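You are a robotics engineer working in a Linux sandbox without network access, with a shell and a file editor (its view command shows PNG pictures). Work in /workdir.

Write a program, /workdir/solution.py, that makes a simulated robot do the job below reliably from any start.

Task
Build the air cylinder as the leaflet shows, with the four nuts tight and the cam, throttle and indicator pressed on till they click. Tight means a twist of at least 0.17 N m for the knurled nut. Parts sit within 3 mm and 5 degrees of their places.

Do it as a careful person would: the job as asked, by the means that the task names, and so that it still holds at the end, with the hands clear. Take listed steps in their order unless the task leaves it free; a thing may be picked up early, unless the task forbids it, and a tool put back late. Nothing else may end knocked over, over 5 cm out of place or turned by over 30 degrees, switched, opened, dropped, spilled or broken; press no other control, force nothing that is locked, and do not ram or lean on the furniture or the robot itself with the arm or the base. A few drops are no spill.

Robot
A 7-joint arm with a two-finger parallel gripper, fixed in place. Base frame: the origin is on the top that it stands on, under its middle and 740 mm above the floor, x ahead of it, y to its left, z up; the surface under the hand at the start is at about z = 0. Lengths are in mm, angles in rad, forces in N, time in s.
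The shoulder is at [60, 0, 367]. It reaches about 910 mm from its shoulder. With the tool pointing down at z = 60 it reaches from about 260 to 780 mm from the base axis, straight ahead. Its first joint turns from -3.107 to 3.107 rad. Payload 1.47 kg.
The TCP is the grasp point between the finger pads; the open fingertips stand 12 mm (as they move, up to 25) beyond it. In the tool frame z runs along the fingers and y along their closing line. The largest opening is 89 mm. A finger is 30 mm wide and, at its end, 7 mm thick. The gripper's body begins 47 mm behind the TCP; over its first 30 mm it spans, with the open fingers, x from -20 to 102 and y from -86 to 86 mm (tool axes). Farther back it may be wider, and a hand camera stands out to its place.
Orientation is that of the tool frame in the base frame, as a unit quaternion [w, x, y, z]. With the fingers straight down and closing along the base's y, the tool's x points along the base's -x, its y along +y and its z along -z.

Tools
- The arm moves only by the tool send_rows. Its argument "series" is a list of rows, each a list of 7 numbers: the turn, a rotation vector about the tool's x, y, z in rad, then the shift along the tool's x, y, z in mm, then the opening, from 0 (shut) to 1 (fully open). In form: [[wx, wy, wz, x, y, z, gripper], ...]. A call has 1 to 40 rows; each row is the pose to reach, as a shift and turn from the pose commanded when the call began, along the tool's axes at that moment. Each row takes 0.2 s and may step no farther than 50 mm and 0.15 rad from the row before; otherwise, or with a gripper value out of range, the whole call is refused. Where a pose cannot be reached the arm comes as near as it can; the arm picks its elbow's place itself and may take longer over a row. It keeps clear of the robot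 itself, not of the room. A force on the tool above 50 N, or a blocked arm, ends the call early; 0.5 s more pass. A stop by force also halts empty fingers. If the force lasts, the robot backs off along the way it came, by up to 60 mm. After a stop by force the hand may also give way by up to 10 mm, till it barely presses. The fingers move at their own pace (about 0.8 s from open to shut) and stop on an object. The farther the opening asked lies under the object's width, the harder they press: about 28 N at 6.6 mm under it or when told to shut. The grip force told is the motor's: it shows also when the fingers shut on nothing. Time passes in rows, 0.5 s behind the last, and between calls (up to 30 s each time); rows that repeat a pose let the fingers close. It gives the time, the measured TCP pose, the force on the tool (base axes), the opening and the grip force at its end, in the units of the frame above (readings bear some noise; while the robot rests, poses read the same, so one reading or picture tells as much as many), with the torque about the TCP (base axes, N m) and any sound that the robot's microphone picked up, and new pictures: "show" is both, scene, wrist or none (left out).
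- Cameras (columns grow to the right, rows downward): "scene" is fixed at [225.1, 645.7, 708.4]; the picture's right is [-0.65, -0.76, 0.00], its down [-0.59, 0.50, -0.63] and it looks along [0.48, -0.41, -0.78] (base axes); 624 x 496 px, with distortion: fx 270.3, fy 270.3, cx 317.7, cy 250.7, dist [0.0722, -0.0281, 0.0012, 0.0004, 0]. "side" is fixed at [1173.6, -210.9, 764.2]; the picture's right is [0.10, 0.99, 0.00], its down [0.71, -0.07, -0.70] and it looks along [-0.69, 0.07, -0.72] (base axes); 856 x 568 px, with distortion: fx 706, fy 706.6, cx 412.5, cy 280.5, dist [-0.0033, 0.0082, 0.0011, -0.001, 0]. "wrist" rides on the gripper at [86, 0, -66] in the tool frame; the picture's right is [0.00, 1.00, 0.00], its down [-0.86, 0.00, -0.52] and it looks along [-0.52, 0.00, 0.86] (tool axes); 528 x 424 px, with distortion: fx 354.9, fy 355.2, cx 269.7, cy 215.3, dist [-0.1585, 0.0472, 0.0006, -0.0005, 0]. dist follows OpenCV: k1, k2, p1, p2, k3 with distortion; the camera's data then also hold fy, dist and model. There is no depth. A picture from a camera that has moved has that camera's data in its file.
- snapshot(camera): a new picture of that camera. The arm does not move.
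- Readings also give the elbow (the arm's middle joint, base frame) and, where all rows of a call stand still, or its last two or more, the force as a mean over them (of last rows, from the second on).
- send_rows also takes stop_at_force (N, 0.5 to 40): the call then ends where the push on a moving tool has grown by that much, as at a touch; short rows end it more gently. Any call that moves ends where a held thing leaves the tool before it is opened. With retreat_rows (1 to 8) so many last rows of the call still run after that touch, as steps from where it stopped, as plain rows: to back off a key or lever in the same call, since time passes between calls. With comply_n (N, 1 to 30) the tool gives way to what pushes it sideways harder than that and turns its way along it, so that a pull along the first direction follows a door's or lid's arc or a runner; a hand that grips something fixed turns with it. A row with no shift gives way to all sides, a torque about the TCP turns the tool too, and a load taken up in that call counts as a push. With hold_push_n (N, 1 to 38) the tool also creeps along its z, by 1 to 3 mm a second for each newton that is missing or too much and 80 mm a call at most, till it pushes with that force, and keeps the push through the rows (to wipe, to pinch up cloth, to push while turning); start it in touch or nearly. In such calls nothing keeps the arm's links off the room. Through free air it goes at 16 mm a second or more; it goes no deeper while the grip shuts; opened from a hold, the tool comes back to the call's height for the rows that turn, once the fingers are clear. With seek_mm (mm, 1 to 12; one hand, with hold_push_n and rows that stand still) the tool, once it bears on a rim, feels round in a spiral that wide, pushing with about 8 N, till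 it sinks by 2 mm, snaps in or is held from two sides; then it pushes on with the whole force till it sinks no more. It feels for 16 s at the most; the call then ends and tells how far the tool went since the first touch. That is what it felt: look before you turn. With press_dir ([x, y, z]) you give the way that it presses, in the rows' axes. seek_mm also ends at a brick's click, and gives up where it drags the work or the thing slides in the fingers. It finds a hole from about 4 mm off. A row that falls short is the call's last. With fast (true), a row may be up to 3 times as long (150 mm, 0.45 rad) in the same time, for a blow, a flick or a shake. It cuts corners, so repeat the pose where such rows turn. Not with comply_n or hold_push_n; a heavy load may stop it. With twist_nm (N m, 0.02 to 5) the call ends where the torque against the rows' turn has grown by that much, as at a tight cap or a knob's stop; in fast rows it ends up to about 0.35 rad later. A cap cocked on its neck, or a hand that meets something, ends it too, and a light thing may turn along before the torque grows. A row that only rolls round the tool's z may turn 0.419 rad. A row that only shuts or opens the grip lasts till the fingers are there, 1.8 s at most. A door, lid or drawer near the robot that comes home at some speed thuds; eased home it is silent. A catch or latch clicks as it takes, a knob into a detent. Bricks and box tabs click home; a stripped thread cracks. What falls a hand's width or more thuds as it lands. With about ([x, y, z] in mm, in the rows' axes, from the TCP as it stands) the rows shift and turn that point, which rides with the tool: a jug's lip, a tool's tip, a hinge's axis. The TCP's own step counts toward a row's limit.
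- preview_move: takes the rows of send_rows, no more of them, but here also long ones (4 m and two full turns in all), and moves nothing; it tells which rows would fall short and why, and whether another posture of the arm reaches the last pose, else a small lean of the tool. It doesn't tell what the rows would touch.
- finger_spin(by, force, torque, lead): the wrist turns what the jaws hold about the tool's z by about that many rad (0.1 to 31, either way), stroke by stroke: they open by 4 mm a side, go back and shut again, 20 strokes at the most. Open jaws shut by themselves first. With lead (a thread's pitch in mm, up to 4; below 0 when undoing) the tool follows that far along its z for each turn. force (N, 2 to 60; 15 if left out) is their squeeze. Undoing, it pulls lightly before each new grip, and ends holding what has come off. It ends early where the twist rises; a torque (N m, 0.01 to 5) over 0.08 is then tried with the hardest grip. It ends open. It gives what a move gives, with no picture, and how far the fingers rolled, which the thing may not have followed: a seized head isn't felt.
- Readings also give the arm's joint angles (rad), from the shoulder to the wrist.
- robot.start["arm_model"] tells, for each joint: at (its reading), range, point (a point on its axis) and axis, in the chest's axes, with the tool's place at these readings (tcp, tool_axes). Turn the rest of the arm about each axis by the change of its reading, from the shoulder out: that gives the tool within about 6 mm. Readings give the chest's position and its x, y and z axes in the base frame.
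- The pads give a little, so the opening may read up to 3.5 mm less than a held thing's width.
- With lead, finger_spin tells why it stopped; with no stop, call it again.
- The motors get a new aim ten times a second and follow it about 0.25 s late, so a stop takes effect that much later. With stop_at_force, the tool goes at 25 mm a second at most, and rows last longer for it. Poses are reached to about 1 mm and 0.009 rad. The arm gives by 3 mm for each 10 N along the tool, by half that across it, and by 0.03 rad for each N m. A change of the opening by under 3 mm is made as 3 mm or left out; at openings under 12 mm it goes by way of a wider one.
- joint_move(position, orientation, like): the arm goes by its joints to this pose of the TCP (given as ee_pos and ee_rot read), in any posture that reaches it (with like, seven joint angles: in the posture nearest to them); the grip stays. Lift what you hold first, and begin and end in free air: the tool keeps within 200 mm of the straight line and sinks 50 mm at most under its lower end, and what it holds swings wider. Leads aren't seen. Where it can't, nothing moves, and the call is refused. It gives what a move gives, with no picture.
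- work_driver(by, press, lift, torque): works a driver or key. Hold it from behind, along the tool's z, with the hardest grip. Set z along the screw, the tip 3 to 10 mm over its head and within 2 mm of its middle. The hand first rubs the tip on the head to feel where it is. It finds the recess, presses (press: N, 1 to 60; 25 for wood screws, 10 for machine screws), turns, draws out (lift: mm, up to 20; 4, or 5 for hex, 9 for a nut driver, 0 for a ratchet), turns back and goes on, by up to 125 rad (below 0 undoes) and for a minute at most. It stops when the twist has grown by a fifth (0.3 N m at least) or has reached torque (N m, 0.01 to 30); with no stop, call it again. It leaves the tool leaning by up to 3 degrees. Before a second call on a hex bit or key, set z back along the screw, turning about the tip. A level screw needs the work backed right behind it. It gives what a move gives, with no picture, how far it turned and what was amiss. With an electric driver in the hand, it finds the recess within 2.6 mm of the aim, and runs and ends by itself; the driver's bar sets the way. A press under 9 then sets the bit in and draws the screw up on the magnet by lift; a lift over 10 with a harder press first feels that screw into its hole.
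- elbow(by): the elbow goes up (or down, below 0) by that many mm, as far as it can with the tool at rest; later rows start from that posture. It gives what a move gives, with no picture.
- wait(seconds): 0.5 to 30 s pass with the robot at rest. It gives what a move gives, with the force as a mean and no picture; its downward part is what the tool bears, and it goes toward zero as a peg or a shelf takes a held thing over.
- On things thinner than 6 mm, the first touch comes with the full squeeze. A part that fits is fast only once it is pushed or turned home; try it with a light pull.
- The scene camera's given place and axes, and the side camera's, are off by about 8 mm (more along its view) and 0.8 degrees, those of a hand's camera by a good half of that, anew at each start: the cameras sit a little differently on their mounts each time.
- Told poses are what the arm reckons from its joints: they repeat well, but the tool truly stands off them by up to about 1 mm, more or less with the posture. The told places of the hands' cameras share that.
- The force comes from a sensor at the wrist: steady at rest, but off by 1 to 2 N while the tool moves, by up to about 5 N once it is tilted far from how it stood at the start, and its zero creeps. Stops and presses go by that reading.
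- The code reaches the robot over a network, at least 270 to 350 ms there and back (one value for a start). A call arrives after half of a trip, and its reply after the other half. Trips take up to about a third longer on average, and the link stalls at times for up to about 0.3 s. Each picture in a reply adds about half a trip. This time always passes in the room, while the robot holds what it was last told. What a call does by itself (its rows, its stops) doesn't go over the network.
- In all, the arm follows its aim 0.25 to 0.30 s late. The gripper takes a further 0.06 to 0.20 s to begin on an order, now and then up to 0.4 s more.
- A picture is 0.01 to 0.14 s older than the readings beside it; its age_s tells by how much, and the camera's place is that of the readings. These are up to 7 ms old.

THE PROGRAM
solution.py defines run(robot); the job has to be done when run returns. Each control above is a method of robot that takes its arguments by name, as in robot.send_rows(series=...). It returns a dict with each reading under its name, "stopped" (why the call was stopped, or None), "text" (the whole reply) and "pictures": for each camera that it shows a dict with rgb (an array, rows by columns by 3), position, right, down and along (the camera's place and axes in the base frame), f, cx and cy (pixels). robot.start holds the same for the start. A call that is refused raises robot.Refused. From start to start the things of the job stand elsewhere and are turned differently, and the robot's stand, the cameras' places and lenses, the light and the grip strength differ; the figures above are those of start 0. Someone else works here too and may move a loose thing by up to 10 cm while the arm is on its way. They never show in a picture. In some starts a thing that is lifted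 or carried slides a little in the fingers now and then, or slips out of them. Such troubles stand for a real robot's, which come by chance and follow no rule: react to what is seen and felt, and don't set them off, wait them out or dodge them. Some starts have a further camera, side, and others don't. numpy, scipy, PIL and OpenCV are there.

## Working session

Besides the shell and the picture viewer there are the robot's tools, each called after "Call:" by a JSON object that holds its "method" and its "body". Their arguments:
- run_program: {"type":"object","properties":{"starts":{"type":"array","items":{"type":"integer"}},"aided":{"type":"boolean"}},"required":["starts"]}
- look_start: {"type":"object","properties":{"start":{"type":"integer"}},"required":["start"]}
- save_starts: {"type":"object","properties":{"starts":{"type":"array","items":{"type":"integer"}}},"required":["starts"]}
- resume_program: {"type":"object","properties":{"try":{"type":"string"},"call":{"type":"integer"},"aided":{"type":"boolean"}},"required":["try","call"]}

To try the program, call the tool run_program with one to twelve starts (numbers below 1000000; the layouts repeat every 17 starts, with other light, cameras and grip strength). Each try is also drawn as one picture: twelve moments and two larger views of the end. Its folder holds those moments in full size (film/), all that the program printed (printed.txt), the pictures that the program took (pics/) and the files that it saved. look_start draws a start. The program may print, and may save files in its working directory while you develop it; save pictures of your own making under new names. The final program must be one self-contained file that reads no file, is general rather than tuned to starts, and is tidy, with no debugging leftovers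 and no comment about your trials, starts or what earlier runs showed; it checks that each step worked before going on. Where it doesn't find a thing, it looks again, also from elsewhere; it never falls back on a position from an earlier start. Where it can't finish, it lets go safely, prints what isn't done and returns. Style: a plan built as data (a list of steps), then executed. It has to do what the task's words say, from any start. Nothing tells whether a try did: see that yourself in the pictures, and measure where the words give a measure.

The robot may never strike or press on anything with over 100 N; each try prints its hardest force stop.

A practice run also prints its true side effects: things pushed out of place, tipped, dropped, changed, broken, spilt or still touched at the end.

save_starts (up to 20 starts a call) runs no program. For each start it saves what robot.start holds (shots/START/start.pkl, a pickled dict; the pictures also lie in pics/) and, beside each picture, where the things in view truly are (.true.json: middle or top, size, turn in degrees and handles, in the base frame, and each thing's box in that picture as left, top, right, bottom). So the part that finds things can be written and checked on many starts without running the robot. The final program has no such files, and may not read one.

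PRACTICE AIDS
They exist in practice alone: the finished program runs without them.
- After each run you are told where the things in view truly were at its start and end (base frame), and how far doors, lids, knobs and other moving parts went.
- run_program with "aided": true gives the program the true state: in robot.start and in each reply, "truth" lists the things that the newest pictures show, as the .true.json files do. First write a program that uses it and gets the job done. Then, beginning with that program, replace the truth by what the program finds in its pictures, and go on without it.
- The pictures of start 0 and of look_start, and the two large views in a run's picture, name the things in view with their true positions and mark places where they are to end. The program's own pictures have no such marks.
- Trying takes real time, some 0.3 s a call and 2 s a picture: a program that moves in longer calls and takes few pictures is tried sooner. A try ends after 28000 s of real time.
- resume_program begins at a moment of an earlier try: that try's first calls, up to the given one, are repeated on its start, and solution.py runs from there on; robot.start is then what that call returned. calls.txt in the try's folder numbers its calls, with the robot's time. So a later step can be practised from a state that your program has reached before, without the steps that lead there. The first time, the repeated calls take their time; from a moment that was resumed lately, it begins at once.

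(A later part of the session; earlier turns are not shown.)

```bash
cd /workdir && cat src/p3_view.py src/p4_find.py
```

```text
# ---------------------------------------------------------------- pictures

TOLD_MOUNT = frame((86, 0, -66), squared_up([(0, 1, 0), (-0.8557, 0, -0.5175), (-0.5175, 0, 0.8557)]))
TABLE_GREEN = np.array([105, 128, 107], np.float32)

# A colour is a range of warmth, of greenness and of lightness, as logarithms of ratios to the table's colour.
COLOURS = {
    "table": ((-0.05, 0.05), (-0.045, 0.06), (-1.2, 0.7)),
    "glass": ((-0.3, -0.055), (-0.1, 0.08), (-0.9, 0.15)),
    "blue": ((-9, -0.45), (-0.5, 0.07), (-1.6, 1)),
    "teal": ((-9, -0.35), (0.1, 9), (-1.3, 1)),
    "red": ((0.4, 9), (-9, -0.45), (-9, 1)),
    "yellow": ((0.45, 9), (0.1, 9), (-9, 1)),
    "brass": ((0.3, 9), (-0.08, 9), (-1.5, 1)),
    "orange": ((0.75, 9), (-0.42, 0.13), (-9, 1)),
    "bronze": ((0.22, 0.9), (-0.35, 0.14), (-1.6, 1)),
    "grey": ((-0.15, 0.25), (-0.3, -0.045), (-9, 1.3)),
    "dark": ((-0.08, 0.25), (-0.3, -0.04), (-9, -0.3)),
    "white": ((-0.15, 0.25), (-0.3, -0.08), (0.05, 1.3)),
}


class Camera:
    """What is learnt of the wrist camera: how it sits on the hand, and how it renders the table's green."""

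    def __init__(self):
        self.mount = TOLD_MOUNT
        self.offsets, self.greens = [], []

    def view(self, picture, tcp, gap):
        axes = squared_up([picture["right"], picture["down"], picture["along"]])
        tool = frame(picture["position"], axes) @ inverse(TOLD_MOUNT)
        self.offsets.append(tcp - tool[:3, 3])
        samples = picture["rgb"][::4, ::4].reshape(-1, 3).astype(np.float32)
        red, green, blue = samples.T
        samples = samples[(green > 1.1 * red) & (green > 1.05 * blue) & (green > 50)]
        if len(samples) > 400 or not self.greens:
            self.greens.append(np.median(samples, axis=0) if len(samples) else TABLE_GREEN)
        cast = np.median([seen / seen[1] for seen in self.greens[:12]], axis=0)
        return View(self, picture, shifted(tool, np.median(self.offsets, axis=0)), gap, cast * self.greens[-1][1])


class View:
    """A picture of the wrist camera, with the pose of the tool that it was taken from."""

    def __init__(self, camera, picture, tool, gap, green):
        self.camera, self.tool, self.green = camera, tool, green
        self.lens = np.array([[picture["f"], 0, picture["cx"]], [0, picture["fy"], picture["cy"]], [0, 0, 1]])
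        self.dist = np.array(picture["dist"], float)
        self.image = cv2.GaussianBlur(picture["rgb"].astype(np.float32), (0, 0), 0.6)
        self.size = self.image.shape[1::-1]
        self.fingers = Shape(boxes=finger_boxes(gap, fingertips(gap)))
        self.masks = {}

    @property
    def pose(self):
        return self.tool @ self.camera.mount

    def tones(self):
        balanced = cv2.GaussianBlur(self.image, (0, 0), 0.8) * (TABLE_GREEN / self.green)
        red, green, blue = np.log((balanced + 6) / (TABLE_GREEN + 6)).transpose(2, 0, 1)
        return np.dstack([red - blue, green - (red + blue) / 2, green])

    def shows(self, colour):
        """Which pixels have a colour."""
        if colour not in self.masks:
            self.masks[colour] = cv2.inRange(self.tones, *np.array(COLOURS[colour], float).T) > 0
        return self.masks[colour]

    def glare(self):
        """Which pixels are too bright to tell their colour."""
        return self.image.max(2) > 248

    def clear_of(self, solids, level=0):
        """Which pixels show a level past the fingers and these solids."""
        grid = np.dstack(np.meshgrid(*(np.arange(1.5, count, 4) for count in self.size)))
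        eye, points = self.pose[:3, 3], self.onto(grid, level + 4)
        hidden = np.zeros(len(points), bool)
        for shape, pose in [(self.fingers, self.tool), *solids]:
            key = shape, pose.tobytes(), eye.tobytes(), level
            if key not in self.masks:
                self.masks[key] = shape.hides(apply(inverse(pose), eye), apply(inverse(pose), points), 2.5)
            hidden |= self.masks[key]
        return cv2.resize(hidden.reshape(grid.shape[:2]).view(np.uint8), self.size, interpolation=cv2.INTER_NEAREST) == 0

    def pixels(self, points):
        """Where points in the camera's frame show."""
        x, y = (points[:, :2] / np.maximum(points[:, 2:], 1)).T
        k1, k2, p1, p2, k3 = self.dist
        r = np.minimum(x * x + y * y, 2)
        gain = 1 + r * (k1 + r * (k2 + r * k3))
        return np.c_[x * gain + 2 * p1 * x * y + p2 * (r + 2 * x * x),
                     y * gain + 2 * p2 * x * y + p1 * (r + 2 * y * y)] @ self.lens[:2, :2] + self.lens[:2, 2]

    def project(self, points):
        return self.pixels(apply(inverse(self.pose), points))

    def scale(self, point):
        """Pixels to the millimetre at a point."""
        return self.lens[0, 0] / np.linalg.norm(point - self.pose[:3, 3])

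    def sees(self, points):
        """Which points are in the picture and not behind a finger."""
        local = apply(inverse(self.pose), points)
        u, v = self.pixels(local).T
        columns, rows = self.size
        return ((local[:, 2] > 20) & (u > 3) & (u < columns - 4) & (v > 3) & (v < rows - 4)
                & ~self.fingers.hides(self.camera.mount[:3, 3], apply(self.camera.mount, local), 0.7))

    def onto(self, pixels, z):
        """Where the rays through these pixels meet the level z."""
        flat = cv2.undistortPoints(np.reshape(pixels, (-1, 1, 2)).astype(float), self.lens, self.dist)[:, 0]
        rays, eye = np.c_[flat, np.ones(len(flat))] @ self.pose[:3, :3].T, self.pose[:3, 3]
        return eye + rays * ((z - eye[2]) / np.minimum(rays[:, 2], -0.05))[:, None]

    def outline(self, shape, pose):
        """The pixels of a shape's edge points."""
        local = inverse(self.pose) @ pose
        return self.pixels(apply(local, shape.edges(inverse(local)[:3, 3])))

    def find_edges(self, shape, pose, reach, others=()):
        """Look across each edge of a shape for the nearest strong change of colour."""
        eye = self.pose[:3, 3]
        own_eye = apply(inverse(pose), eye)
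        own = shape.edges(own_eye)
        points = apply(pose, own)
        seen = self.sees(points) & ~shape.hides(own_eye, own, -0.3)
        for other, place in others:
            seen &= ~other.hides(apply(inverse(place), eye), apply(inverse(place), points), 0.3)
        at = self.project(points)
        along = self.project(apply(pose, own + 0.1 * shape.tangents)) - at
        along /= np.linalg.norm(along, axis=1, keepdims=True) + 1e-9
        across = along[:, ::-1] * (1, -1)
        steps = np.arange(-reach - 1, reach + 1.01, 0.25)
        grid = at[:, None] + across[:, None] * steps[:, None]
        profile = np.mean([cv2.remap(self.image, (grid + k * along[:, None]).astype(np.float32), None,
                                     cv2.INTER_CUBIC, borderMode=cv2.BORDER_REPLICATE) for k in (-1, 0, 1)], 0)
        slope = np.linalg.norm(profile[:, 4:] - profile[:, :-4], axis=2)
        before, here, after, steps = slope[:, :-2], slope[:, 1:-1], slope[:, 2:], steps[3:-3]
        merit = here * ((here >= before) & (here > after)) * np.exp(-(steps / reach) ** 2)
        best = np.arange(len(at)), merit.argmax(1)
        bend = np.minimum(before[best] - 2 * here[best] + after[best], -1e-6)
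        offset = steps[best[1]] + np.clip(0.125 * (before[best] - after[best]) / bend, -0.25, 0.25)
        weight = seen * (merit[best] > 0) * np.clip((here[best] - 2.5) / 8, 0, 1)
        return at + across * offset[:, None], across, weight, seen


@dataclass
class Fit:
    x: np.ndarray
    match: float            # share of the visible edge points that lie on an edge of the picture
    count: int              # visible edge points


def fit(sightings, guess, spread, reaches=(6, 4, 2.5, 1.5), others=()):
    """Adjust x till the shapes of sightings(x), each (view, shape, pose), lie on the pictures' edges."""
    x = guess = np.array(guess, float)
    stiffness = np.diag(0.25 / np.square(spread))
    nudges = np.diag(np.minimum(spread, 1) * 1e-3)
    for reach in reaches:
        found = [view.find_edges(shape, pose, reach, others) for view, shape, pose in sightings(x)]
        target, across, weight, seen = (np.concatenate(column) for column in zip(*found))

        def misses(at):
            drawn = np.vstack([view.outline(shape, pose) for view, shape, pose in sightings(at)])
            return ((drawn - target) * across).sum(1)

        miss = misses(x)
        slopes = np.column_stack([(misses(x + nudge) - miss) / nudge.sum() for nudge in nudges])
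        step = np.zeros(len(x))
        for scale in np.maximum(0.6 * reach * 0.8 ** np.arange(10), 0.4):
            trust = weight / (1 + ((miss + slopes @ step) / scale) ** 2) ** 2
            step = -np.linalg.solve(slopes.T @ (slopes * trust[:, None]) + stiffness,
                                    slopes.T @ (trust * miss) + stiffness @ (x - guess))
        x = x + step
    close = np.abs(miss + slopes @ step) < 0.7
    return Fit(x, float((weight * close).sum() / max(seen.sum(), 1)), int(seen.sum()))


# ---------------------------------------------------------------- the table

class Terrain:
    """The height of what stands at each place of the table, all things widened by a margin."""

    CORNER, SIZE = np.array([-300, -1100]), (2200, 1500)

    def __init__(self, solids, margin):
        self.heights = np.zeros(self.SIZE, np.int16)
        hulls = [apply(pose, hull) for shape, pose in solids for hull in shape.hulls]
        for hull in sorted(hulls, key=lambda points: points[:, 2].max()):
            outline = cv2.convexHull(np.rint(hull[:, :2] - self.CORNER).astype(np.int32))
            top = round(hull[:, 2].max())
            cv2.fillConvexPoly(self.heights, outline, top)
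            cv2.polylines(self.heights, [outline], True, top, 2 * margin)

    def height(self, points):
        x, y = np.clip(np.rint(points[:, :2] - self.CORNER).astype(int), 0, np.array(self.SIZE[::-1]) - 1).T
        return self.heights[y, x]

    def depth(self, points):
        """How far the points would have to rise to be clear of everything."""
        return float((self.height(points) - points[:, 2]).max())


@dataclass(eq=False)
class Thing:
    name: str
    pose: np.ndarray
    lost: bool = False      # then the pose tells where to begin looking
    merit: float = 0        # how surely it was seen
    failed: list = field(default_factory=list)  # poses of the hand that did not get hold of it

    @property
    def kind(self):
        return KINDS[self.name]

    @property
    def middle(self):
        return apply(self.pose, UP * self.kind.height / 2)

    @property
    def lying(self):
        return math.sin(tilt_of(self.pose)) > 0.2

    @property
    def upended(self):
        return tilt_of(self.pose) > 3


class Table:
    """What is known of the things on the table."""

    def __init__(self):
        self.fixtures = [(PEDESTAL, np.eye(4))]
        self.base = None
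        self.built = []     # the steps whose parts are in their places
        self.loose = []
        self.outline = None

    def build(self, part, step):
        self.loose.remove(part)
        self.built.append(step)

    def unbuild(self, step):
        self.built.remove(step)
        self.loose.append(Thing(step.name, self.base @ step.seat, lost=True))

    def assembly(self, base):
        return [(BASE, base)] + [(KINDS[step.name].shape, base @ step.seat) for step in self.built]

    def solids(self, without=None, assembly=True, plate=True):
        solids = self.fixtures + [(thing.kind.shape, thing.pose) for thing in self.loose
                                  if thing is not without and not thing.lost]
        if assembly and self.base is not None:
            solids += self.assembly(self.base)
        return solids + [(PLATE, np.eye(4))] * plate

    def inside(self, point):
        """How far a point is from the table's edge."""
        return cv2.pointPolygonTest(self.outline, (float(point[0]), float(point[1])), True)


# ---------------------------------------------------------------- finding things

MIN_OVERLAP, MIN_MATCH = 0.42, 0.33     # of its colours and of its edges, for a thing to count as seen


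def nudged(kind, pose, x):
    """A pose shifted along the table and turned about the thing's middle."""
    middle = frame(apply(pose, UP * kind.height / 2))
    return middle @ planar(*x) @ inverse(middle) @ pose


def rested(kind, pose):
    """The nearest pose in which a part rests on the table."""
    tilt = math.radians(min(kind.tilts, key=lambda degrees: abs(math.radians(degrees) - tilt_of(pose))))
    yaw = heading(pose[:3, 2] if math.sin(tilt) > 0.2 else pose[:3, 0] * math.cos(tilt))
    return kind.resting(apply(pose, UP * kind.height / 2) * (1, 1, 0), yaw, tilt)


def refine(kind, pose, views, spread, lift=0.001):
    """Fit a resting part's place and turn to pictures; gives the pose and how well the edges match."""
    turns = kind.shape.boxes.size or math.sin(tilt_of(pose)) > 0.2
    found = fit(lambda x: [(view, kind.shape, nudged(kind, pose, x)) for view in views], np.zeros(4),
                (spread, spread, spread / 20 if turns else 1e-4, lift), (2.5 * spread, 1.5 * spread, 2, 1.5))
    return nudged(kind, pose, found.x), found.match


def closed(mask, radius):
    size = 2 * math.ceil(radius) + 1
    return cv2.morphologyEx(mask.view(np.uint8), cv2.MORPH_CLOSE, cv2.getStructuringElement(cv2.MORPH_ELLIPSE, (size, size)))


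def middle_of(pixels):
    """The middle of the area that pixels span."""
    sums = cv2.moments(cv2.convexHull(pixels.astype(np.float32)))
    return np.array([sums["m10"], sums["m01"]]) / max(sums["m00"], 1e-9)


def patches(view, mask, z, least, most):
    """The middles, in pixels, of a mask's patches that measure from least to most across at the level z."""
    joined = closed(mask, min(2 * view.scale(view.onto(view.lens[:2, 2], z)[0]), 6))
    for outline in cv2.findContours(joined, cv2.RETR_LIST, cv2.CHAIN_APPROX_SIMPLE)[0]:
        if cv2.contourArea(cv2.convexHull(outline)) > 12 and cv2.contourArea(outline, True) < 0:
            middle = middle_of(outline)
            if least < 2 * cv2.minEnclosingCircle(outline)[1] / view.scale(view.onto(middle, z)[0]) < most:
                yield middle


def overlap(view, clear, kind, pose):
    """How well a thing at a pose covers the patch of its colours, from 0 to 1; None if it is mostly hidden."""
    local = inverse(view.pose) @ pose
    hulls = [apply(local, hull) for hull in kind.shape.hulls]
    if min(hull[:, 2].min() for hull in hulls) < 25:
        return None
    drawn, scale = [view.pixels(hull) for hull in hulls], view.scale(pose[:3, 3])
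    low, high = np.rint(np.vstack(drawn).min(0) - 6 * scale), np.vstack(drawn).max(0) + 6 * scale
    if (high < 0).any() or (low > view.size).any():
        return None
    solids = np.full((high - low).astype(int)[::-1], -1, np.int16)
    for k in np.argsort([-np.linalg.norm(hull.mean(0)) for hull in hulls]):
        cv2.fillConvexPoly(solids, cv2.convexHull(np.rint(8 * (drawn[k] - low)).astype(np.int32)), int(k), shift=3)

    def window(mask):
        return cv2.warpAffine(mask.view(np.uint8), np.c_[np.eye(2), -low], solids.shape[::-1], flags=cv2.INTER_NEAREST) > 0

    counted, painted = window(clear), np.array([*kind.colours, ""], str)[solids]
    if counted[painted == kind.colours[0]].mean() < 0.55:
        return None
    shares = []
    for colour in dict.fromkeys(filter(None, kind.colours)):
        own = painted == colour
        shown = closed(window(view.shows(colour)) | own & window(view.glare), min(2 * scale, 6)) > 0
        judged = counted & (own | (solids < 0))
        if (own & counted).sum() > 5:
            shares.append((own & shown & judged).sum() / ((own | shown) & judged).sum())
    return float(np.average(shares, weights=(2, 1)[:len(shares)])) if shares else None


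def guesses(view, clear, name, tilts, level, fits):
    """For each patch of a kind's colour, the resting poses that cover it best."""
    kind = KINDS[name]
    coloured = np.vstack([hull for hull, colour in zip(kind.shape.hulls, kind.colours) if colour == kind.colours[0]])
    centre = (coloured.min(0) + coloured.max(0)) / 2
    across = 2 * np.linalg.norm(coloured - centre, axis=1).max()
    for pixel in patches(view, view.shows(kind.colours[0]) & clear, level + 10, 0.45 * across, 1.4 * across + 12):
        for tilt in np.radians(tilts):
            lying, rated = math.sin(tilt) > 0.2, []
            for yaw in np.arange(24) * math.tau / 24 if lying or kind.shape.boxes.size else [0.0]:
                pose = kind.resting(UP * level, yaw, tilt)
                middle = apply(pose, centre)
                target = view.onto(pixel, middle[2])[0]
                pose = shifted(pose, target - middle)
                pose = shifted(pose, target - view.onto(middle_of(view.project(apply(pose, coloured))), middle[2])[0])
                if fits(Thing(name, pose)):
                    rated.append((overlap(view, clear, kind, pose) or 0, yaw, pose))
            rated.sort(key=lambda one: -one[0])
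            reverse = [one for one in rated if lying and abs(wrap(one[1] - rated[0][1])) > 2.6]
            yield from (pose for share, _, pose in rated[:1] + reverse[:1] if share > 0.35)


def find(name, views, solids, fits, tilts, levels=(0,)):
    """The things of a kind that show past these solids, the surest first; fits tells where one can be."""
    kind, found = KINDS[name], []
    for level in levels:
        clears = {view: view.clear_of(solids, level) for view in views}
        for view, pose in ((view, pose) for view in views for pose in guesses(view, clears[view], name, tilts, level, fits)):
            pose, _ = refine(kind, pose, [view], 2.0)
            shares = {other: overlap(other, clear, kind, pose) for other, clear in clears.items()}
            shares = {other: share for other, share in shares.items() if share is not None}
            share = np.mean(list(shares.values()) or 0)
            if share > MIN_OVERLAP:
                pose, match = refine(kind, pose, list(shares), 1.5, 3.0 if level else 0.001)
                usual = abs(tilt_of(pose) - math.radians(kind.tilts[0])) < 0.1
                if match > MIN_MATCH:
                    merit = share + 0.5 * match + 0.05 * usual - 0.1 * bool(level) - 0.15 / len(shares)
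                    found.append(Thing(name, pose, merit=merit))
                    found[-1].info = np.round((merit, share, match, len(shares)), 2)  # DEV
    things = []
    for thing in sorted(found, key=lambda one: -one.merit):
        if all(apart(thing.middle, other.middle) > 18 for other in things):
            things.append(thing)
    return things


def bases_in(view, near=None, built=()):
    """The poses of the base that go with a pair of blue ports, or lie about near, with their fits; best first."""
    tops = [view.onto(pixel, PORT_TOP)[0] for pixel in patches(view, view.shows("blue"), PORT_TOP, 9, 26)]
    poses = [] if near is None else [near @ planar(x, y) for x in (-5, 0, 5) for y in (-5, 0, 5)]
    for a, b in itertools.permutations(tops, 2):
        if abs(apart(a, b) - 44) < 6:
            poses.append(planar(*a[:2], heading(b - a)) @ planar(*np.negative(THROTTLE_PORT)))
    fits = [fit(lambda x: [(view, BASE, pose @ twist(x))], np.zeros(6), (5, 5, 4, 0.01, 0.01, 0.05), (8, 5, 3, 2),
                [(shape, pose @ seat) for shape, seat in built]) for pose in poses]
    return sorted(((found.match, pose @ twist(found.x)) for found, pose in zip(fits, poses) if found.count > 120),
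                  key=lambda one: -one[0])


CELL = 5                # of the plan of the table


def from_above(views, colour):
    """For each cell of the table's plan, the share of the views that show a colour there."""
    x, y = np.meshgrid(*(np.arange(0, count, CELL) + start for count, start in zip(Terrain.SIZE[::-1], Terrain.CORNER)))
    cells = np.c_[x.ravel(), y.ravel(), np.zeros(x.size)]
    votes, voters = np.zeros((2, *x.shape), np.float32)
    for view in views:
        pixels = view.project(cells).reshape(*x.shape, 2).astype(np.float32)
        clear = view.clear_of([])
        votes += cv2.remap((clear & view.shows(colour)).view(np.uint8), pixels, None, cv2.INTER_NEAREST)
        voters += cv2.remap(clear.view(np.uint8), pixels, None, cv2.INTER_NEAREST)
    return votes / np.maximum(voters, 1)


def find_outline(views):
    """The corners of the green table, or None."""
    green = cv2.morphologyEx((from_above(views, "table") > 0.6).view(np.uint8), cv2.MORPH_OPEN, np.ones((7, 7), np.uint8))
    pieces = cv2.findContours(green, cv2.RETR_EXTERNAL, cv2.CHAIN_APPROX_SIMPLE)[0]
    if not pieces:
        return None
    return (cv2.boxPoints(cv2.minAreaRect(max(pieces, key=cv2.contourArea))) * CELL + Terrain.CORNER).astype(np.float32)


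def find_leaflet(views, outline):
    """The leaflet's pose, from its foot: a long white edge within the table, with green before and beside it."""
    within = cv2.fillConvexPoly(np.zeros(np.array(Terrain.SIZE) // CELL, np.uint8),
                                np.rint((outline - Terrain.CORNER) / CELL).astype(np.int32), 1)
    plan = cv2.erode(within, np.ones((9, 9), np.uint8)) * (from_above(views, "white") - from_above(views, "table"))
    grid = np.dstack([*np.meshgrid(*[np.arange(-260, 261, CELL)] * 2), np.zeros((105, 105))])
    best = []
    for yaw in np.radians(np.arange(0, 360, 4)):
        x, y, _ = (grid @ planar(0, 0, yaw)[:3, :3]).transpose(2, 0, 1)
        sheet = (abs(x) < 210) & (y > 0) & (y < 40)
        around = (abs(x) < 245) & (y > -30) & (y < 20) & ~sheet
        _, merit, _, cell = cv2.minMaxLoc(cv2.filter2D(plan, -1, sheet / sheet.sum() - around / around.sum()))
        best.append((merit, *(np.multiply(cell, CELL) + Terrain.CORNER), yaw))
    merit, *place = max(best)
    rough = planar(*place)
    found = max((fit(lambda x: [(view, SHEET, rough @ planar(*x)) for view in views], (along, 0, 0), (15, 8, 0.04), (10, 6, 3, 2))
                 for along in (-20, 0, 20)), key=lambda one: one.match)
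    note("leaflet", merit, found)  # DEV
    return rough @ planar(*found.x) if merit > 0.9 else None


def wall_behind(leaflet, outline):
    """The pose of the wall, which runs along the table's edge behind the leaflet."""
    middle = outline.mean(0)
    edges = [(a + b) / 2 - middle for a, b in zip(outline, np.roll(outline, 1, axis=0))]
    back = max(edges, key=lambda edge: unit(edge) @ leaflet[:2, 1])
    return planar(*(middle + back), heading(back) - QUARTER)
```

```bash
cd /workdir && cat src/p5_arm.py src/p6_plan.py
```

```text
# ---------------------------------------------------------------- the arm

class Trouble(Exception):
    """A step did not go as it should."""


class Kinematics:
    """Foretells the arm's posture; like the arm itself, it turns the joints as little as it can."""

    LINK = np.vstack([circle(0, 0, -58 * math.cos(a), 58 * math.sin(a), 10) for a in (0.3, 0.9, QUARTER)])

    def __init__(self, start):
        model, chest = start["arm_model"], np.array(start["chest position"])
        self.zero, self.limits = np.array(model["at"]), np.array(model["range"]) + (0.07, -0.07)
        self.limits[3, 0] = 0.45  # short of a straight elbow
        self.points = np.array(model["point"]) + chest
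        self.axes = np.array([unit(axis) for axis in model["axis"]])
        self.tool = frame(model["tcp"] + chest, squared_up(model["tool_axes"]))
        self.shoulder = self.points[1] * (1, 1, 0)

    def forward(self, joints):
        """The tool's pose, and a point and the axis of each joint."""
        turn, shift, points, axes = np.eye(3), np.zeros(3), [], []
        for point, axis, angle in zip(self.points, self.axes, joints - self.zero):
            points.append(turn @ point + shift)
            axes.append(turn @ axis)
            turn = turn @ cv2.Rodrigues(axis * angle)[0]
            shift = points[-1] - turn @ point
        return frame(shift, turn) @ self.tool, np.array(points), np.array(axes)

    def solve(self, pose, joints=None):
        """Joint angles for a pose, near the given ones or with the elbow up; None if out of reach."""
        if joints is None:
            swing = heading(apply(pose, -247 * UP) - self.shoulder)
            joints = np.array([swing, 0.3, 0, 1.7, 0, 1.2, wrap(swing - yaw_and_pitch(pose)[0])])
        for _ in range(25):
            joints = np.clip(joints, *self.limits.T)
            tool, points, axes = self.forward(joints)
            miss = np.r_[pose[:3, 3] - tool[:3, 3], 300 * cv2.Rodrigues(pose[:3, :3] @ tool[:3, :3].T)[0][:, 0]]
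            if np.abs(miss).max() < 0.3:
                return joints
            slopes = np.c_[np.cross(axes, tool[:3, 3] - points), 300 * axes].T
            step = slopes.T @ np.linalg.solve(slopes @ slopes.T + 20 * np.eye(6), miss)
            joints = joints + step * min(1, 0.5 / np.abs(step).max())
        return None

    def forearm(self, joints):
        """Points on the underside of the forearm, the wrist and the elbow. Both joints bulge to one side."""
        _, points, axes = self.forward(joints)
        link = [points[5] - axes[4] * back for back in range(0, 330, 40)]
        wrist = [middle - 33 * axes[5] for middle in link[:3]] + [points[6] - 97 * axes[6]]
        elbow = [points[3] - side * axes[3] for side in (0, 40, 80)] + [link[-1] - 60 * axes[3], link[-2] - 35 * axes[3]]
        return np.vstack([middle + self.LINK for middle in link + wrist + elbow])

    def polar(self, pose):
        """A hand pose as radius, azimuth, height, yaw from the azimuth, and pitch."""
        yaw, pitch = yaw_and_pitch(pose)
        azimuth = heading(pose[:3, 3] - self.shoulder)
        return np.array([apart(pose[:3, 3], self.shoulder), azimuth, pose[2, 3], wrap(yaw - azimuth), pitch])

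    def from_polar(self, polar):
        radius, azimuth, height, roll, pitch = polar
        return hand_pose(self.shoulder + radius * toward(azimuth) + height * UP, azimuth + roll, pitch)


class Arm:
    """Moves to poses in the base frame, and keeps the latest readings."""

    def __init__(self, robot):
        self.robot = robot
        self.kinematics = Kinematics(robot.start)
        self.camera = Camera()
        self.clicks = 0
        self.opening = MAX_GAP
        self.read(robot.start)
        self.aim = self.pose    # the pose that the arm was last told

    def read(self, reply):
        w, x, y, z = reply["ee_rot"]
        self.pose = frame(reply["ee_pos"], Rotation.from_quat([x, y, z, w]).as_matrix())
        self.joints = np.array(reply["joint angles"])
        self.force = np.array(reply["force"])
        self.gap = reply["finger_gap"]
        self.stopped = reply["stopped"] or ""
        self.clicks += any(sound in (reply.get("heard") or "") for sound in ("snap", "click"))

    def command(self, control, **arguments):
        try:
            self.read(control(**arguments))
        except self.robot.Refused as refusal:
            raise Trouble(f"a move was refused: {refusal}") from refusal

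    def row(self, pose):
        step = inverse(self.aim) @ pose
        return [*rotvec(step).tolist(), *step[:3, 3].tolist(), self.opening / MAX_GAP]

    def follow(self, poses, opening=None, **options):
        """Pass through poses, one a row. True if nothing stopped the arm."""
        if opening is not None:
            self.opening = min(opening, MAX_GAP)
        for first in range(0, len(poses), 40):
            some = poses[first:first + 40]
            self.command(self.robot.send_rows, series=[self.row(pose) for pose in some], **options)
            aim = frame(some[-1][:3, 3], rotvec(some[-1]))
            miss = inverse(aim) @ self.pose
            if self.stopped or np.linalg.norm(miss[:3, 3]) > 8 or np.linalg.norm(rotvec(miss)) > 0.08:
                self.aim = self.pose
                return False
            self.aim = blend(aim, self.pose, 0.3) if np.linalg.norm(self.force) < 2.5 else aim
        return True

    def go(self, pose, step=30.0, rest=0, **options):
        """Go straight to a pose."""
        way = inverse(self.aim) @ pose
        count = math.ceil(max(np.linalg.norm(way[:3, 3]) / step, np.linalg.norm(rotvec(way)) / 0.12, 1))
        return self.follow([blend(self.aim, pose, k / count) for k in range(1, count + 1)] + [pose] * rest, **options)

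    def roll(self, angle, step=0.4, **options):
        """Turn about the tool's own axis; a positive angle drives a right-hand thread in."""
        angles = np.linspace(0, angle, math.ceil(abs(angle) / step) + 1)
        return self.follow([self.aim @ planar(0, 0, a) for a in angles], **options)

    def jaws(self, opening):
        self.follow([self.aim] * 2, opening)

    def seek(self, width, force):
        """Feel round for the hole under the held part, and push the part down into it."""
        self.command(self.robot.send_rows, series=[self.row(self.aim)] * 5, seek_mm=width, hold_push_n=force,
                     press_dir=(-self.aim[2, :3]).tolist())
        self.aim = self.pose

    def twist_home(self, torque):
        """Turn what the jaws hold with the hardest grip, and open them. True if it bore the torque."""
        self.command(self.robot.finger_spin, by=1.0, force=28, torque=torque)
        self.aim, self.opening = self.pose, self.gap
        return "torque asked" in self.stopped

    def unfold(self, pose):
        """Take up the plainest posture, at a pose nearby. The hand needs free air all round."""
        x, y, z, w = Rotation.from_matrix(pose[:3, :3]).as_quat().tolist()
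        try:
            self.command(self.robot.joint_move, position=pose[:3, 3].tolist(), orientation=[w, x, y, z],
                         like=self.kinematics.solve(pose).tolist())
        except Trouble:
            note("REFUSED joint_move", self.joints)  # DEV
            self.command(self.robot.elbow, by=300)
        self.aim = self.pose

    def look(self):
        return self.camera.view(self.robot.snapshot(camera="wrist")["pictures"]["wrist"], self.pose[:3, 3], self.gap)


# ---------------------------------------------------------------- planning moves

PAD_DEPTH = 12          # how far behind the fingertips a part is held, where there is room
PAD_EDGES = [(10, 6), (-10, 6)]     # where it is held that stands close beside something: aside, and how deep
SPARE_OPENING = 16
MAX_ROLL = 2.85         # of the hand's yaw from its azimuth
MAX_DROP = 3.5          # from which a part may be let go where the fingers meet the table first
TOPPLE = 0.3            # how far a part that stood on its head may be left to tip onto its side
MAX_DEAD_ENDS = 60      # resting poses that are tried and lead nowhere
PITCHES = np.radians(np.arange(-45, 91, 7.5))


@dataclass(frozen=True)
class Ease:
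    """How awkward a move may be."""
    elbow: float            # the least bends of the posture
    wrist: float            # well below zero the wrist has flipped over
    odd_grips: bool = False  # by a part's ends, or with the edges of the pads
    grasps: int = 12        # that are thought through


EASY, STRAINED = Ease(0.75, -0.55), Ease(0.52, -2, True, 80)
EASES = (EASY, Ease(0.52, -0.55), Ease(0.52, -0.55, True, 40), STRAINED)


@dataclass(frozen=True)
class Move:
    """One handling of a part: the hand comes down to entry, takes the part at pick and lets it go at place."""
    pick: np.ndarray
    entry: np.ndarray
    width: float
    opening: float
    held: np.ndarray        # the part's pose in the tool's frame
    place: np.ndarray = None
    final: bool = False

    def points(self, kind):
        """Points on the hand and on the part in it."""
        return np.vstack([hand_points(self.width), apply(self.held, kind.shape.corners)])


def way_in(pick, points):
    """The pose from which the hand gets to pick past the stand's plate, or None."""
    low, high = (PLATE.boxes[0] + (-5, 5)).T
    for back in (0, 25, 50):
        entry = pick @ frame((0, 0, -back))
        way = [blend(pick, entry, k / 4) for k in range(4)] + [raised(entry, rise) for rise in range(0, 110, 12)]
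        swept = np.vstack([apply(pose, points) for pose in way])
        if not ((swept > low) & (swept < high)).all(1).any():
            return entry
    return None


def endwise(held):
    """Whether a part is held by its two ends."""
    return abs(held[1, 2]) > 0.9


def centred(held):
    """A part's pose in the tool's frame once the jaws have lined it up between them."""
    if endwise(held):
        return held
    station = held[:3, 3] + held[:3, 2] * ((18 * UP - held[:3, 3]) @ held[:3, 2])
    axis = unit(held[:3, 2] * (1, 0, 1))
    foot = station * (1, 0, 1) - axis * ((station - held[:3, 3]) @ held[:3, 2])
    return frame(foot, np.column_stack([np.cross((0, 1, 0), axis), (0, 1, 0), axis]))


def placing(held, foot, yaw, lean=0.0):
    """The hand's pose that brings the held part's foot to a place, its axis leaning towards yaw."""
    hand = hand_pose((0, 0, 0), yaw, wrap(math.atan2(held[0, 2], -held[2, 2]) - lean))
    return shifted(hand, foot - (hand @ held)[:3, 3])


class Planner:
    """Finds grasps, places and routes that the arm can reach without touching anything."""

    def __init__(self, arm, table):
        self.arm, self.table, self.kinematics = arm, table, arm.kinematics
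        self.ease = EASY

    def posture(self, pose, terrain, joints=None, ease=None):
        """The joint angles at a pose, if it is in reach with the forearm clear."""
        joints = self.kinematics.solve(pose, joints)
        if joints is None or abs(joints[4]) > 2.3 or joints[5] < (ease or self.ease).wrist:
            return None
        return joints if terrain.depth(self.kinematics.forearm(joints)) < -5 else None

    def at_ease(self, plan, lack):
        """What a way of planning gives at the greatest ease at which it gives anything."""
        for ease in EASES:
            self.ease = ease
            found = plan()
            self.ease = EASY
            if found is not None:
                note("ease", ease) if ease is not EASY else None  # DEV
                return found
        raise Trouble(f"there is {lack}")

    def reachable(self, pose, terrain):
        """Whether the hand can come down to a pose from above."""
        low = self.posture(pose, terrain) if abs(self.kinematics.polar(pose)[3]) < MAX_ROLL else None
        high = None if low is None else self.posture(raised(pose, 80), terrain, low)
        return high is not None and min(low[3], high[3]) > self.ease.elbow

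    def trace(self, poses, joints, terrain, ease):
        """The joint angles after passing through poses, or None if the arm cannot follow them."""
        for pose in poses:
            before, joints = joints, self.posture(pose, terrain, joints, ease)
            if joints is None or np.abs(joints - before).max() > 0.7:
                return None
        return joints

    def course(self, stations, points, floor, step, terrain):
        """Poses that swing from station to station, no higher than it takes to clear the terrain."""
        def spaced(knots, length, angle):
            r, azimuth, z, roll, pitch = np.diff(knots, axis=0).T
            way = np.sqrt(r ** 2 + z ** 2 + (azimuth * np.maximum(knots[1:, 0], knots[:-1, 0])) ** 2)
            ends = np.r_[0, np.cumsum(np.maximum(way / length, np.hypot(azimuth + roll, pitch) / angle) + 1e-6)]
            at = np.linspace(0, ends[-1], math.ceil(ends[-1]) + 1)
            return np.column_stack([np.interp(at, ends, column) for column in knots.T])

        knots = [stations[0]]
        for a, b in itertools.pairwise(stations):
            leg = spaced(np.array([a, b]) * (1, 1, 0, 1, 1), 15, 0.08)
            leg[-1, 2] = b[2]
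            knots.extend(leg[1:])
        knots = np.array(knots)
        heights = []
        for knot in knots:
            there = apply(self.kinematics.from_polar(knot), points)
            heights.append(knot[2] + max(terrain.depth(there) + 15, floor - there[:, 2].min(), 0))
        far = np.abs(np.subtract.outer(range(len(knots)), range(len(knots))))
        knots[:, 2] = np.max(np.array(heights) - 25 * np.maximum(far - 1, 0), axis=1)
        return [self.kinematics.from_polar(knot) for knot in spaced(np.vstack([stations[0], knots]), step, 0.13)[1:]]

    def route(self, start, joints, goal, points, carried=None, eases=(EASY, STRAINED)):
        """Poses from start to goal or to above it, and the joint angles at the end, or None if these are in doubt."""
        terrain = Terrain(self.table.solids(without=carried), 18)
        floor, step = (25, 18) if carried else (145, 40)
        first, last = self.kinematics.polar(start), self.kinematics.polar(goal)
        out, back = (np.array([np.clip(r, 450, 560), azimuth, max(z, 260), roll, 0])
                     for r, azimuth, z, roll, _ in (first, last))
        for ease, between in itertools.product(eases, ([], [out], [back], [out, back])):
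            poses = self.course([first, *between, last], points, floor, step, terrain)
            end = self.trace(poses, joints, terrain, ease)
            if end is not None:
                break
        return poses, end

    def viewpoint(self, target, distance, roll, pitch):
        """A route to where the camera looks at a point, as near this distance, roll and pitch as can be."""
        terrain = Terrain(self.table.solids(), 18)
        azimuth = heading(target - self.kinematics.shoulder)
        options = itertools.product((1, 1.35, 1.7), np.linspace(-2.7, 2.7, 19), (-0.25, 0, 0.2, 0.4, 0.6, 0.85))
        for far, turn, lean in sorted(options, key=lambda one: 7 * one[0] + abs(one[1] - roll) + 3 * abs(one[2] - pitch)):
            hand = hand_pose((0, 0, 0), azimuth + turn, lean)
            pose = shifted(hand, target - apply(hand @ TOLD_MOUNT, UP * distance * far))
            if terrain.depth(apply(pose, EMPTY_HAND)) < -15 and self.reachable(pose, terrain):
                poses, end = self.route(self.arm.aim, self.arm.joints, pose, EMPTY_HAND)
                if end is not None:
                    return poses
        return None

    def utmost_roll(self, wanted):
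        """How near to a roll the hand can turn on the spot, before a joint's end or the room stops the arm."""
        terrain, joints = Terrain(self.table.fixtures, 15), self.arm.joints
        radius, azimuth, height, reached, pitch = self.kinematics.polar(self.arm.aim)
        for roll in np.linspace(reached, wanted, 25)[1:]:
            pose = self.kinematics.from_polar((radius, azimuth, height, roll, pitch))
            joints = self.posture(pose, terrain, joints, STRAINED)
            if joints is None or terrain.depth(apply(pose, EMPTY_HAND)) > 0:
                break
            reached = roll
        return reached

    def pressing(self, top):
        """The pose at which the tips of the shut fingers stand on a point of the assembly."""
        terrain = Terrain(self.table.solids(), 4)
        azimuth = heading(top - self.kinematics.shoulder)
        hands = [hand_pose((0, 0, 0), azimuth + roll, pitch)
                 for pitch in (0, -0.12, 0.12) for roll in sorted(np.arange(-2.6, 2.7, 0.2), key=abs)]
        poses = [shifted(hand, top - apply(hand, UP * fingertips(0))) for hand in hands]
        poses = [pose for pose in poses if terrain.depth(apply(raised(pose, 4), hand_points(0))) < 0]
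        return self.at_ease(lambda: next((pose for pose in poses if self.reachable(pose, terrain)), None), "no room to press")

    def arrival(self, start, joints, stops, points, carried=None):
        """The joint angles after a route and the way down through stops, or None if the arm cannot get there."""
        eases = [EASY, STRAINED] if self.ease is STRAINED else [EASY]
        poses, end = self.route(start, joints, raised(stops[0], 30), points, carried, eases)
        if end is None:
            return None
        down = [blend(poses[-1], stops[0], k / 4) for k in range(1, 4)] + stops
        return self.trace(down, end, Terrain(self.table.solids(without=carried), 14), self.ease)

    def grasp(self, part, grip, yaw, pitch, skew, pad, terrain):
        """The grasp with this attitude, as deep as the terrain allows or at a point of the pads; None if there is no room."""
        along = part.kind.height * abs(math.sin(skew))
        opening = min(round(grip.width + SPARE_OPENING + along), MAX_GAP)
        aside, depth = pad or (0, PAD_DEPTH)
        tip = fingertips(grip.width)
        hand = hand_pose((0, 0, 0), yaw + skew, pitch)
        middle = apply(hand, (aside, 0, tip - depth))
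        corner = apply(hand, (-15 * np.clip(pitch / 0.3, -1, 1), 0, tip))
        inward = middle - corner
        station = apply(part.pose, UP * grip.station)
        for contact in [0] if pad else np.arange(inward[2], 4.5, -1.0):
            pick = shifted(hand, station - (middle if pad else corner + inward * contact / inward[2]))
            short = terrain.depth(apply(pick, hand_points(opening, grip.width))) + 1.5
            if short <= 0:
                entry = way_in(pick, hand_points(opening, grip.width))
                lined_up = frame(station) @ planar(0, 0, skew) @ frame(-station) @ part.pose
                return None if entry is None else Move(pick, entry, grip.width, opening, inverse(pick) @ lined_up)
            if contact - short < 4.5:
                break
        return None

    def attitudes(self, part, final):
        """The grips, yaws, pitches, skews and points of the pads that a part may be taken with, the plainest first."""
        kind, azimuth, square = part.kind, self.kinematics.polar(part.pose)[1], part.kind.shape.boxes.size
        along, any_way = heading(part.pose[:3, 2]), [(azimuth + roll, 0) for roll in np.linspace(-2.7, 2.7, 19)]
        if part.lying:
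            skews = [0] if final or square else [0, 0.3, -0.3, 0.6, -0.6]
            ways = list(itertools.product((along, along + math.pi), skews))
        elif square:
            ways = [(heading(part.pose[:3, 0]) + k * QUARTER, 0) for k in range(4)]
        else:
            ways = any_way
        if final and kind.tips is not None:
            grip = Grip(kind.tips + 5, kind.grips[0].width)
            ways.sort(key=lambda way: abs(wrap(way[0] - azimuth)))
            return [(grip, yaw, 0, 0, (0, 5)) for yaw, _ in ways if tilt_of(part.pose) < 0.2]
        holds = list(itertools.product(enumerate(kind.grips), ways))
        if square and tilt_of(part.pose) < 0.2:  # its last grip is by the round boss
            holds += [((3, kind.grips[-1]), way) for way in any_way]
        odd = self.ease.odd_grips and not (final or square)
        if odd and abs(part.pose[2, 2]) < 0.3 and kind.height < 75:
            holds += [((6, Grip(kind.height / 2, kind.height)), (along + turn, 0)) for turn in (QUARTER, -QUARTER)]
        best_pitch, options = 1.0 if part.lying and final else 0.0, []
        for ((rank, grip), (yaw, skew)), pitch in itertools.product(holds, PITCHES):
            cost = abs(pitch - best_pitch) + 0.25 * abs(wrap(yaw - azimuth)) + 2 * abs(skew) + 0.4 * rank
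            options.append((cost, grip, yaw, pitch, skew, None))
            if odd and abs(pitch) < 0.6:
                options += [(cost + 3, grip, yaw, pitch, skew, pad) for pad in PAD_EDGES]
        return [option[1:] for option in sorted(options, key=lambda option: option[0])]

    def grasps(self, part, final, terrain):
        """The grasps of a part for which there is room, but for those that have failed."""
        for attitude in self.attitudes(part, final):
            move = self.grasp(part, *attitude, terrain)
            if move and not any(alike(move.pick, pick) for pick in part.failed):
                yield move

    def seatings(self, part, move, step):
        """The poses from which the hand can set the held part in its place."""
        base = self.table.base
        foot = apply(base, (*step.at, step.release))
        if part.kind.tips is None:
            terrain = Terrain(self.table.solids(without=part), 2)
            yaws = heading(-base[:3, 1]) + np.array(sorted(np.arange(-12, 12) * math.pi / 12, key=abs))
        else:  # the upright hand passes between the rods
            terrain = Terrain(self.table.solids(without=part, assembly=False), 5)
            azimuth = self.kinematics.polar(base)[1]
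            yaws = sorted(heading(base[:3, 0]) + np.arange(4) * QUARTER, key=lambda yaw: abs(wrap(yaw - azimuth)))
        for yaw in yaws:
            place = placing(move.held, foot, yaw)
            points = apply(place, hand_points(move.width + 8, move.width))
            if terrain.depth(points) < 0 and self.reachable(place, terrain):
                yield place

    def free_spots(self, part):
        """Clear places well within reach, the nearest to the part and the base first."""
        terrain = Terrain(self.table.solids(without=part), 62)
        spots = np.array([self.kinematics.shoulder + radius * toward(azimuth)
                          for radius in range(380, 690, 30) for azimuth in np.arange(-1.5, 1.5, 0.06)])
        spots = [spot for spot in spots[terrain.height(spots) == 0] if self.table.inside(spot) > 75]
        chosen = []
        for spot in sorted(spots, key=lambda spot: apart(spot, part.middle) + 0.5 * apart(spot, self.table.base[:3, 3])):
            if all(apart(spot, other) > 55 for other in chosen):
                chosen.append(spot)
        return chosen[:10]

    def restings(self, part, move, tilt, spots):
        """The poses from which the hand can leave the held part on the table at a tilt."""
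        points, ways = hand_points(move.opening, move.width), []
        if endwise(move.held):
            there = hand_pose((0, 0, 0), 0) @ move.held
            hands = [hand_pose(rested(part.kind, there)[:3, 3] - there[:3, 3], 0)] if 0 < tilt < math.pi else []
        else:
            toppling = [tilt + TOPPLE] if 0 < tilt < math.pi and part.upended else []
            hands = [placing(move.held, part.kind.resting((0, 0, 0), 0, lean)[:3, 3], 0, lean)
                     for lean in {side * angle for angle in [tilt, *toppling] for side in (1, -1)}]
        for hand in hands:
            drop = max(1.5 - apply(hand, points)[:, 2].min(), 0)
            if drop < MAX_DROP:
                ways.append(raised(hand, drop))
        terrain = Terrain(self.table.solids(without=part), 8) if ways else None
        for spot, roll, hand in itertools.product(spots, sorted(np.arange(-2.5, 2.6, 0.5), key=abs), ways):
            place = planar(*spot[:2], heading(spot - self.kinematics.shoulder) + roll) @ hand
            if terrain.depth(apply(place, points)) < -1 and self.reachable(place, terrain):
                yield place

    def moves(self, part, step, tilt):
        """For each grasp in reach, the poses that bring the part to its place or, given a tilt, to a free spot."""
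        terrain, final = Terrain(self.table.solids(plate=False), 3), tilt is None
        spots, known = None if final else self.free_spots(part), {}
        for move in self.grasps(part, final, terrain):
            hold = tuple(move.held[[0, 2], 2:].round(1).ravel())
            if hold not in known:
                known[hold] = self.seatings(part, move, step) if final else self.restings(part, move, tilt, spots)
            known[hold], places, trial = itertools.tee(known[hold], 3)
            if (next(trial, None) is not None and self.reachable(move.entry, terrain)
                    and self.posture(move.pick, terrain) is not None):
                yield replace(move, final=final), places

    def best_move(self, part, step, stages, start, joints):
        """A move to the earliest stage that can be reached and from which an earlier one can; None if there is none."""
        dead_ends = []

        def leads_on(pose, place, joints, earlier):
            if len(dead_ends) > MAX_DEAD_ENDS or any(alike(pose, other) for other in dead_ends):
                return False
            before, part.pose = part.pose, pose
            onward = self.best_move(part, step, earlier, place, joints)
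            part.pose = before
            dead_ends.append(pose)
            return onward is not None

        for k, tilt in enumerate(stages):
            for move, places in itertools.islice(self.moves(part, step, tilt), self.ease.grasps):
                at_pick = self.arrival(start, joints, [move.entry, move.pick], EMPTY_HAND)
                for place in itertools.islice(places, 0 if at_pick is None else 40 if tilt else 5):
                    at_place = self.arrival(move.entry, at_pick, [place], move.points(part.kind), part)
                    if at_place is not None and (
                            move.final or leads_on(rested(part.kind, place @ move.held), place, at_place, stages[:k])):
                        return replace(move, place=place)
        return None

    def next_move(self, part, step):
        """The best move towards a part's place: straight there, else stood upright or laid down to be taken anew."""
        lying = math.radians(part.kind.tilts[-1])
        stages = [None] + [0.0] * (part.kind.tips is not None) + [lying] + [math.pi] * part.upended
        try:
            return self.at_ease(lambda: self.best_move(part, step, stages, self.arm.aim, self.arm.joints),
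                                f"no way to take the {part.name}")
        except Trouble:
            part.failed.clear()
            part.lost = True
            raise
```

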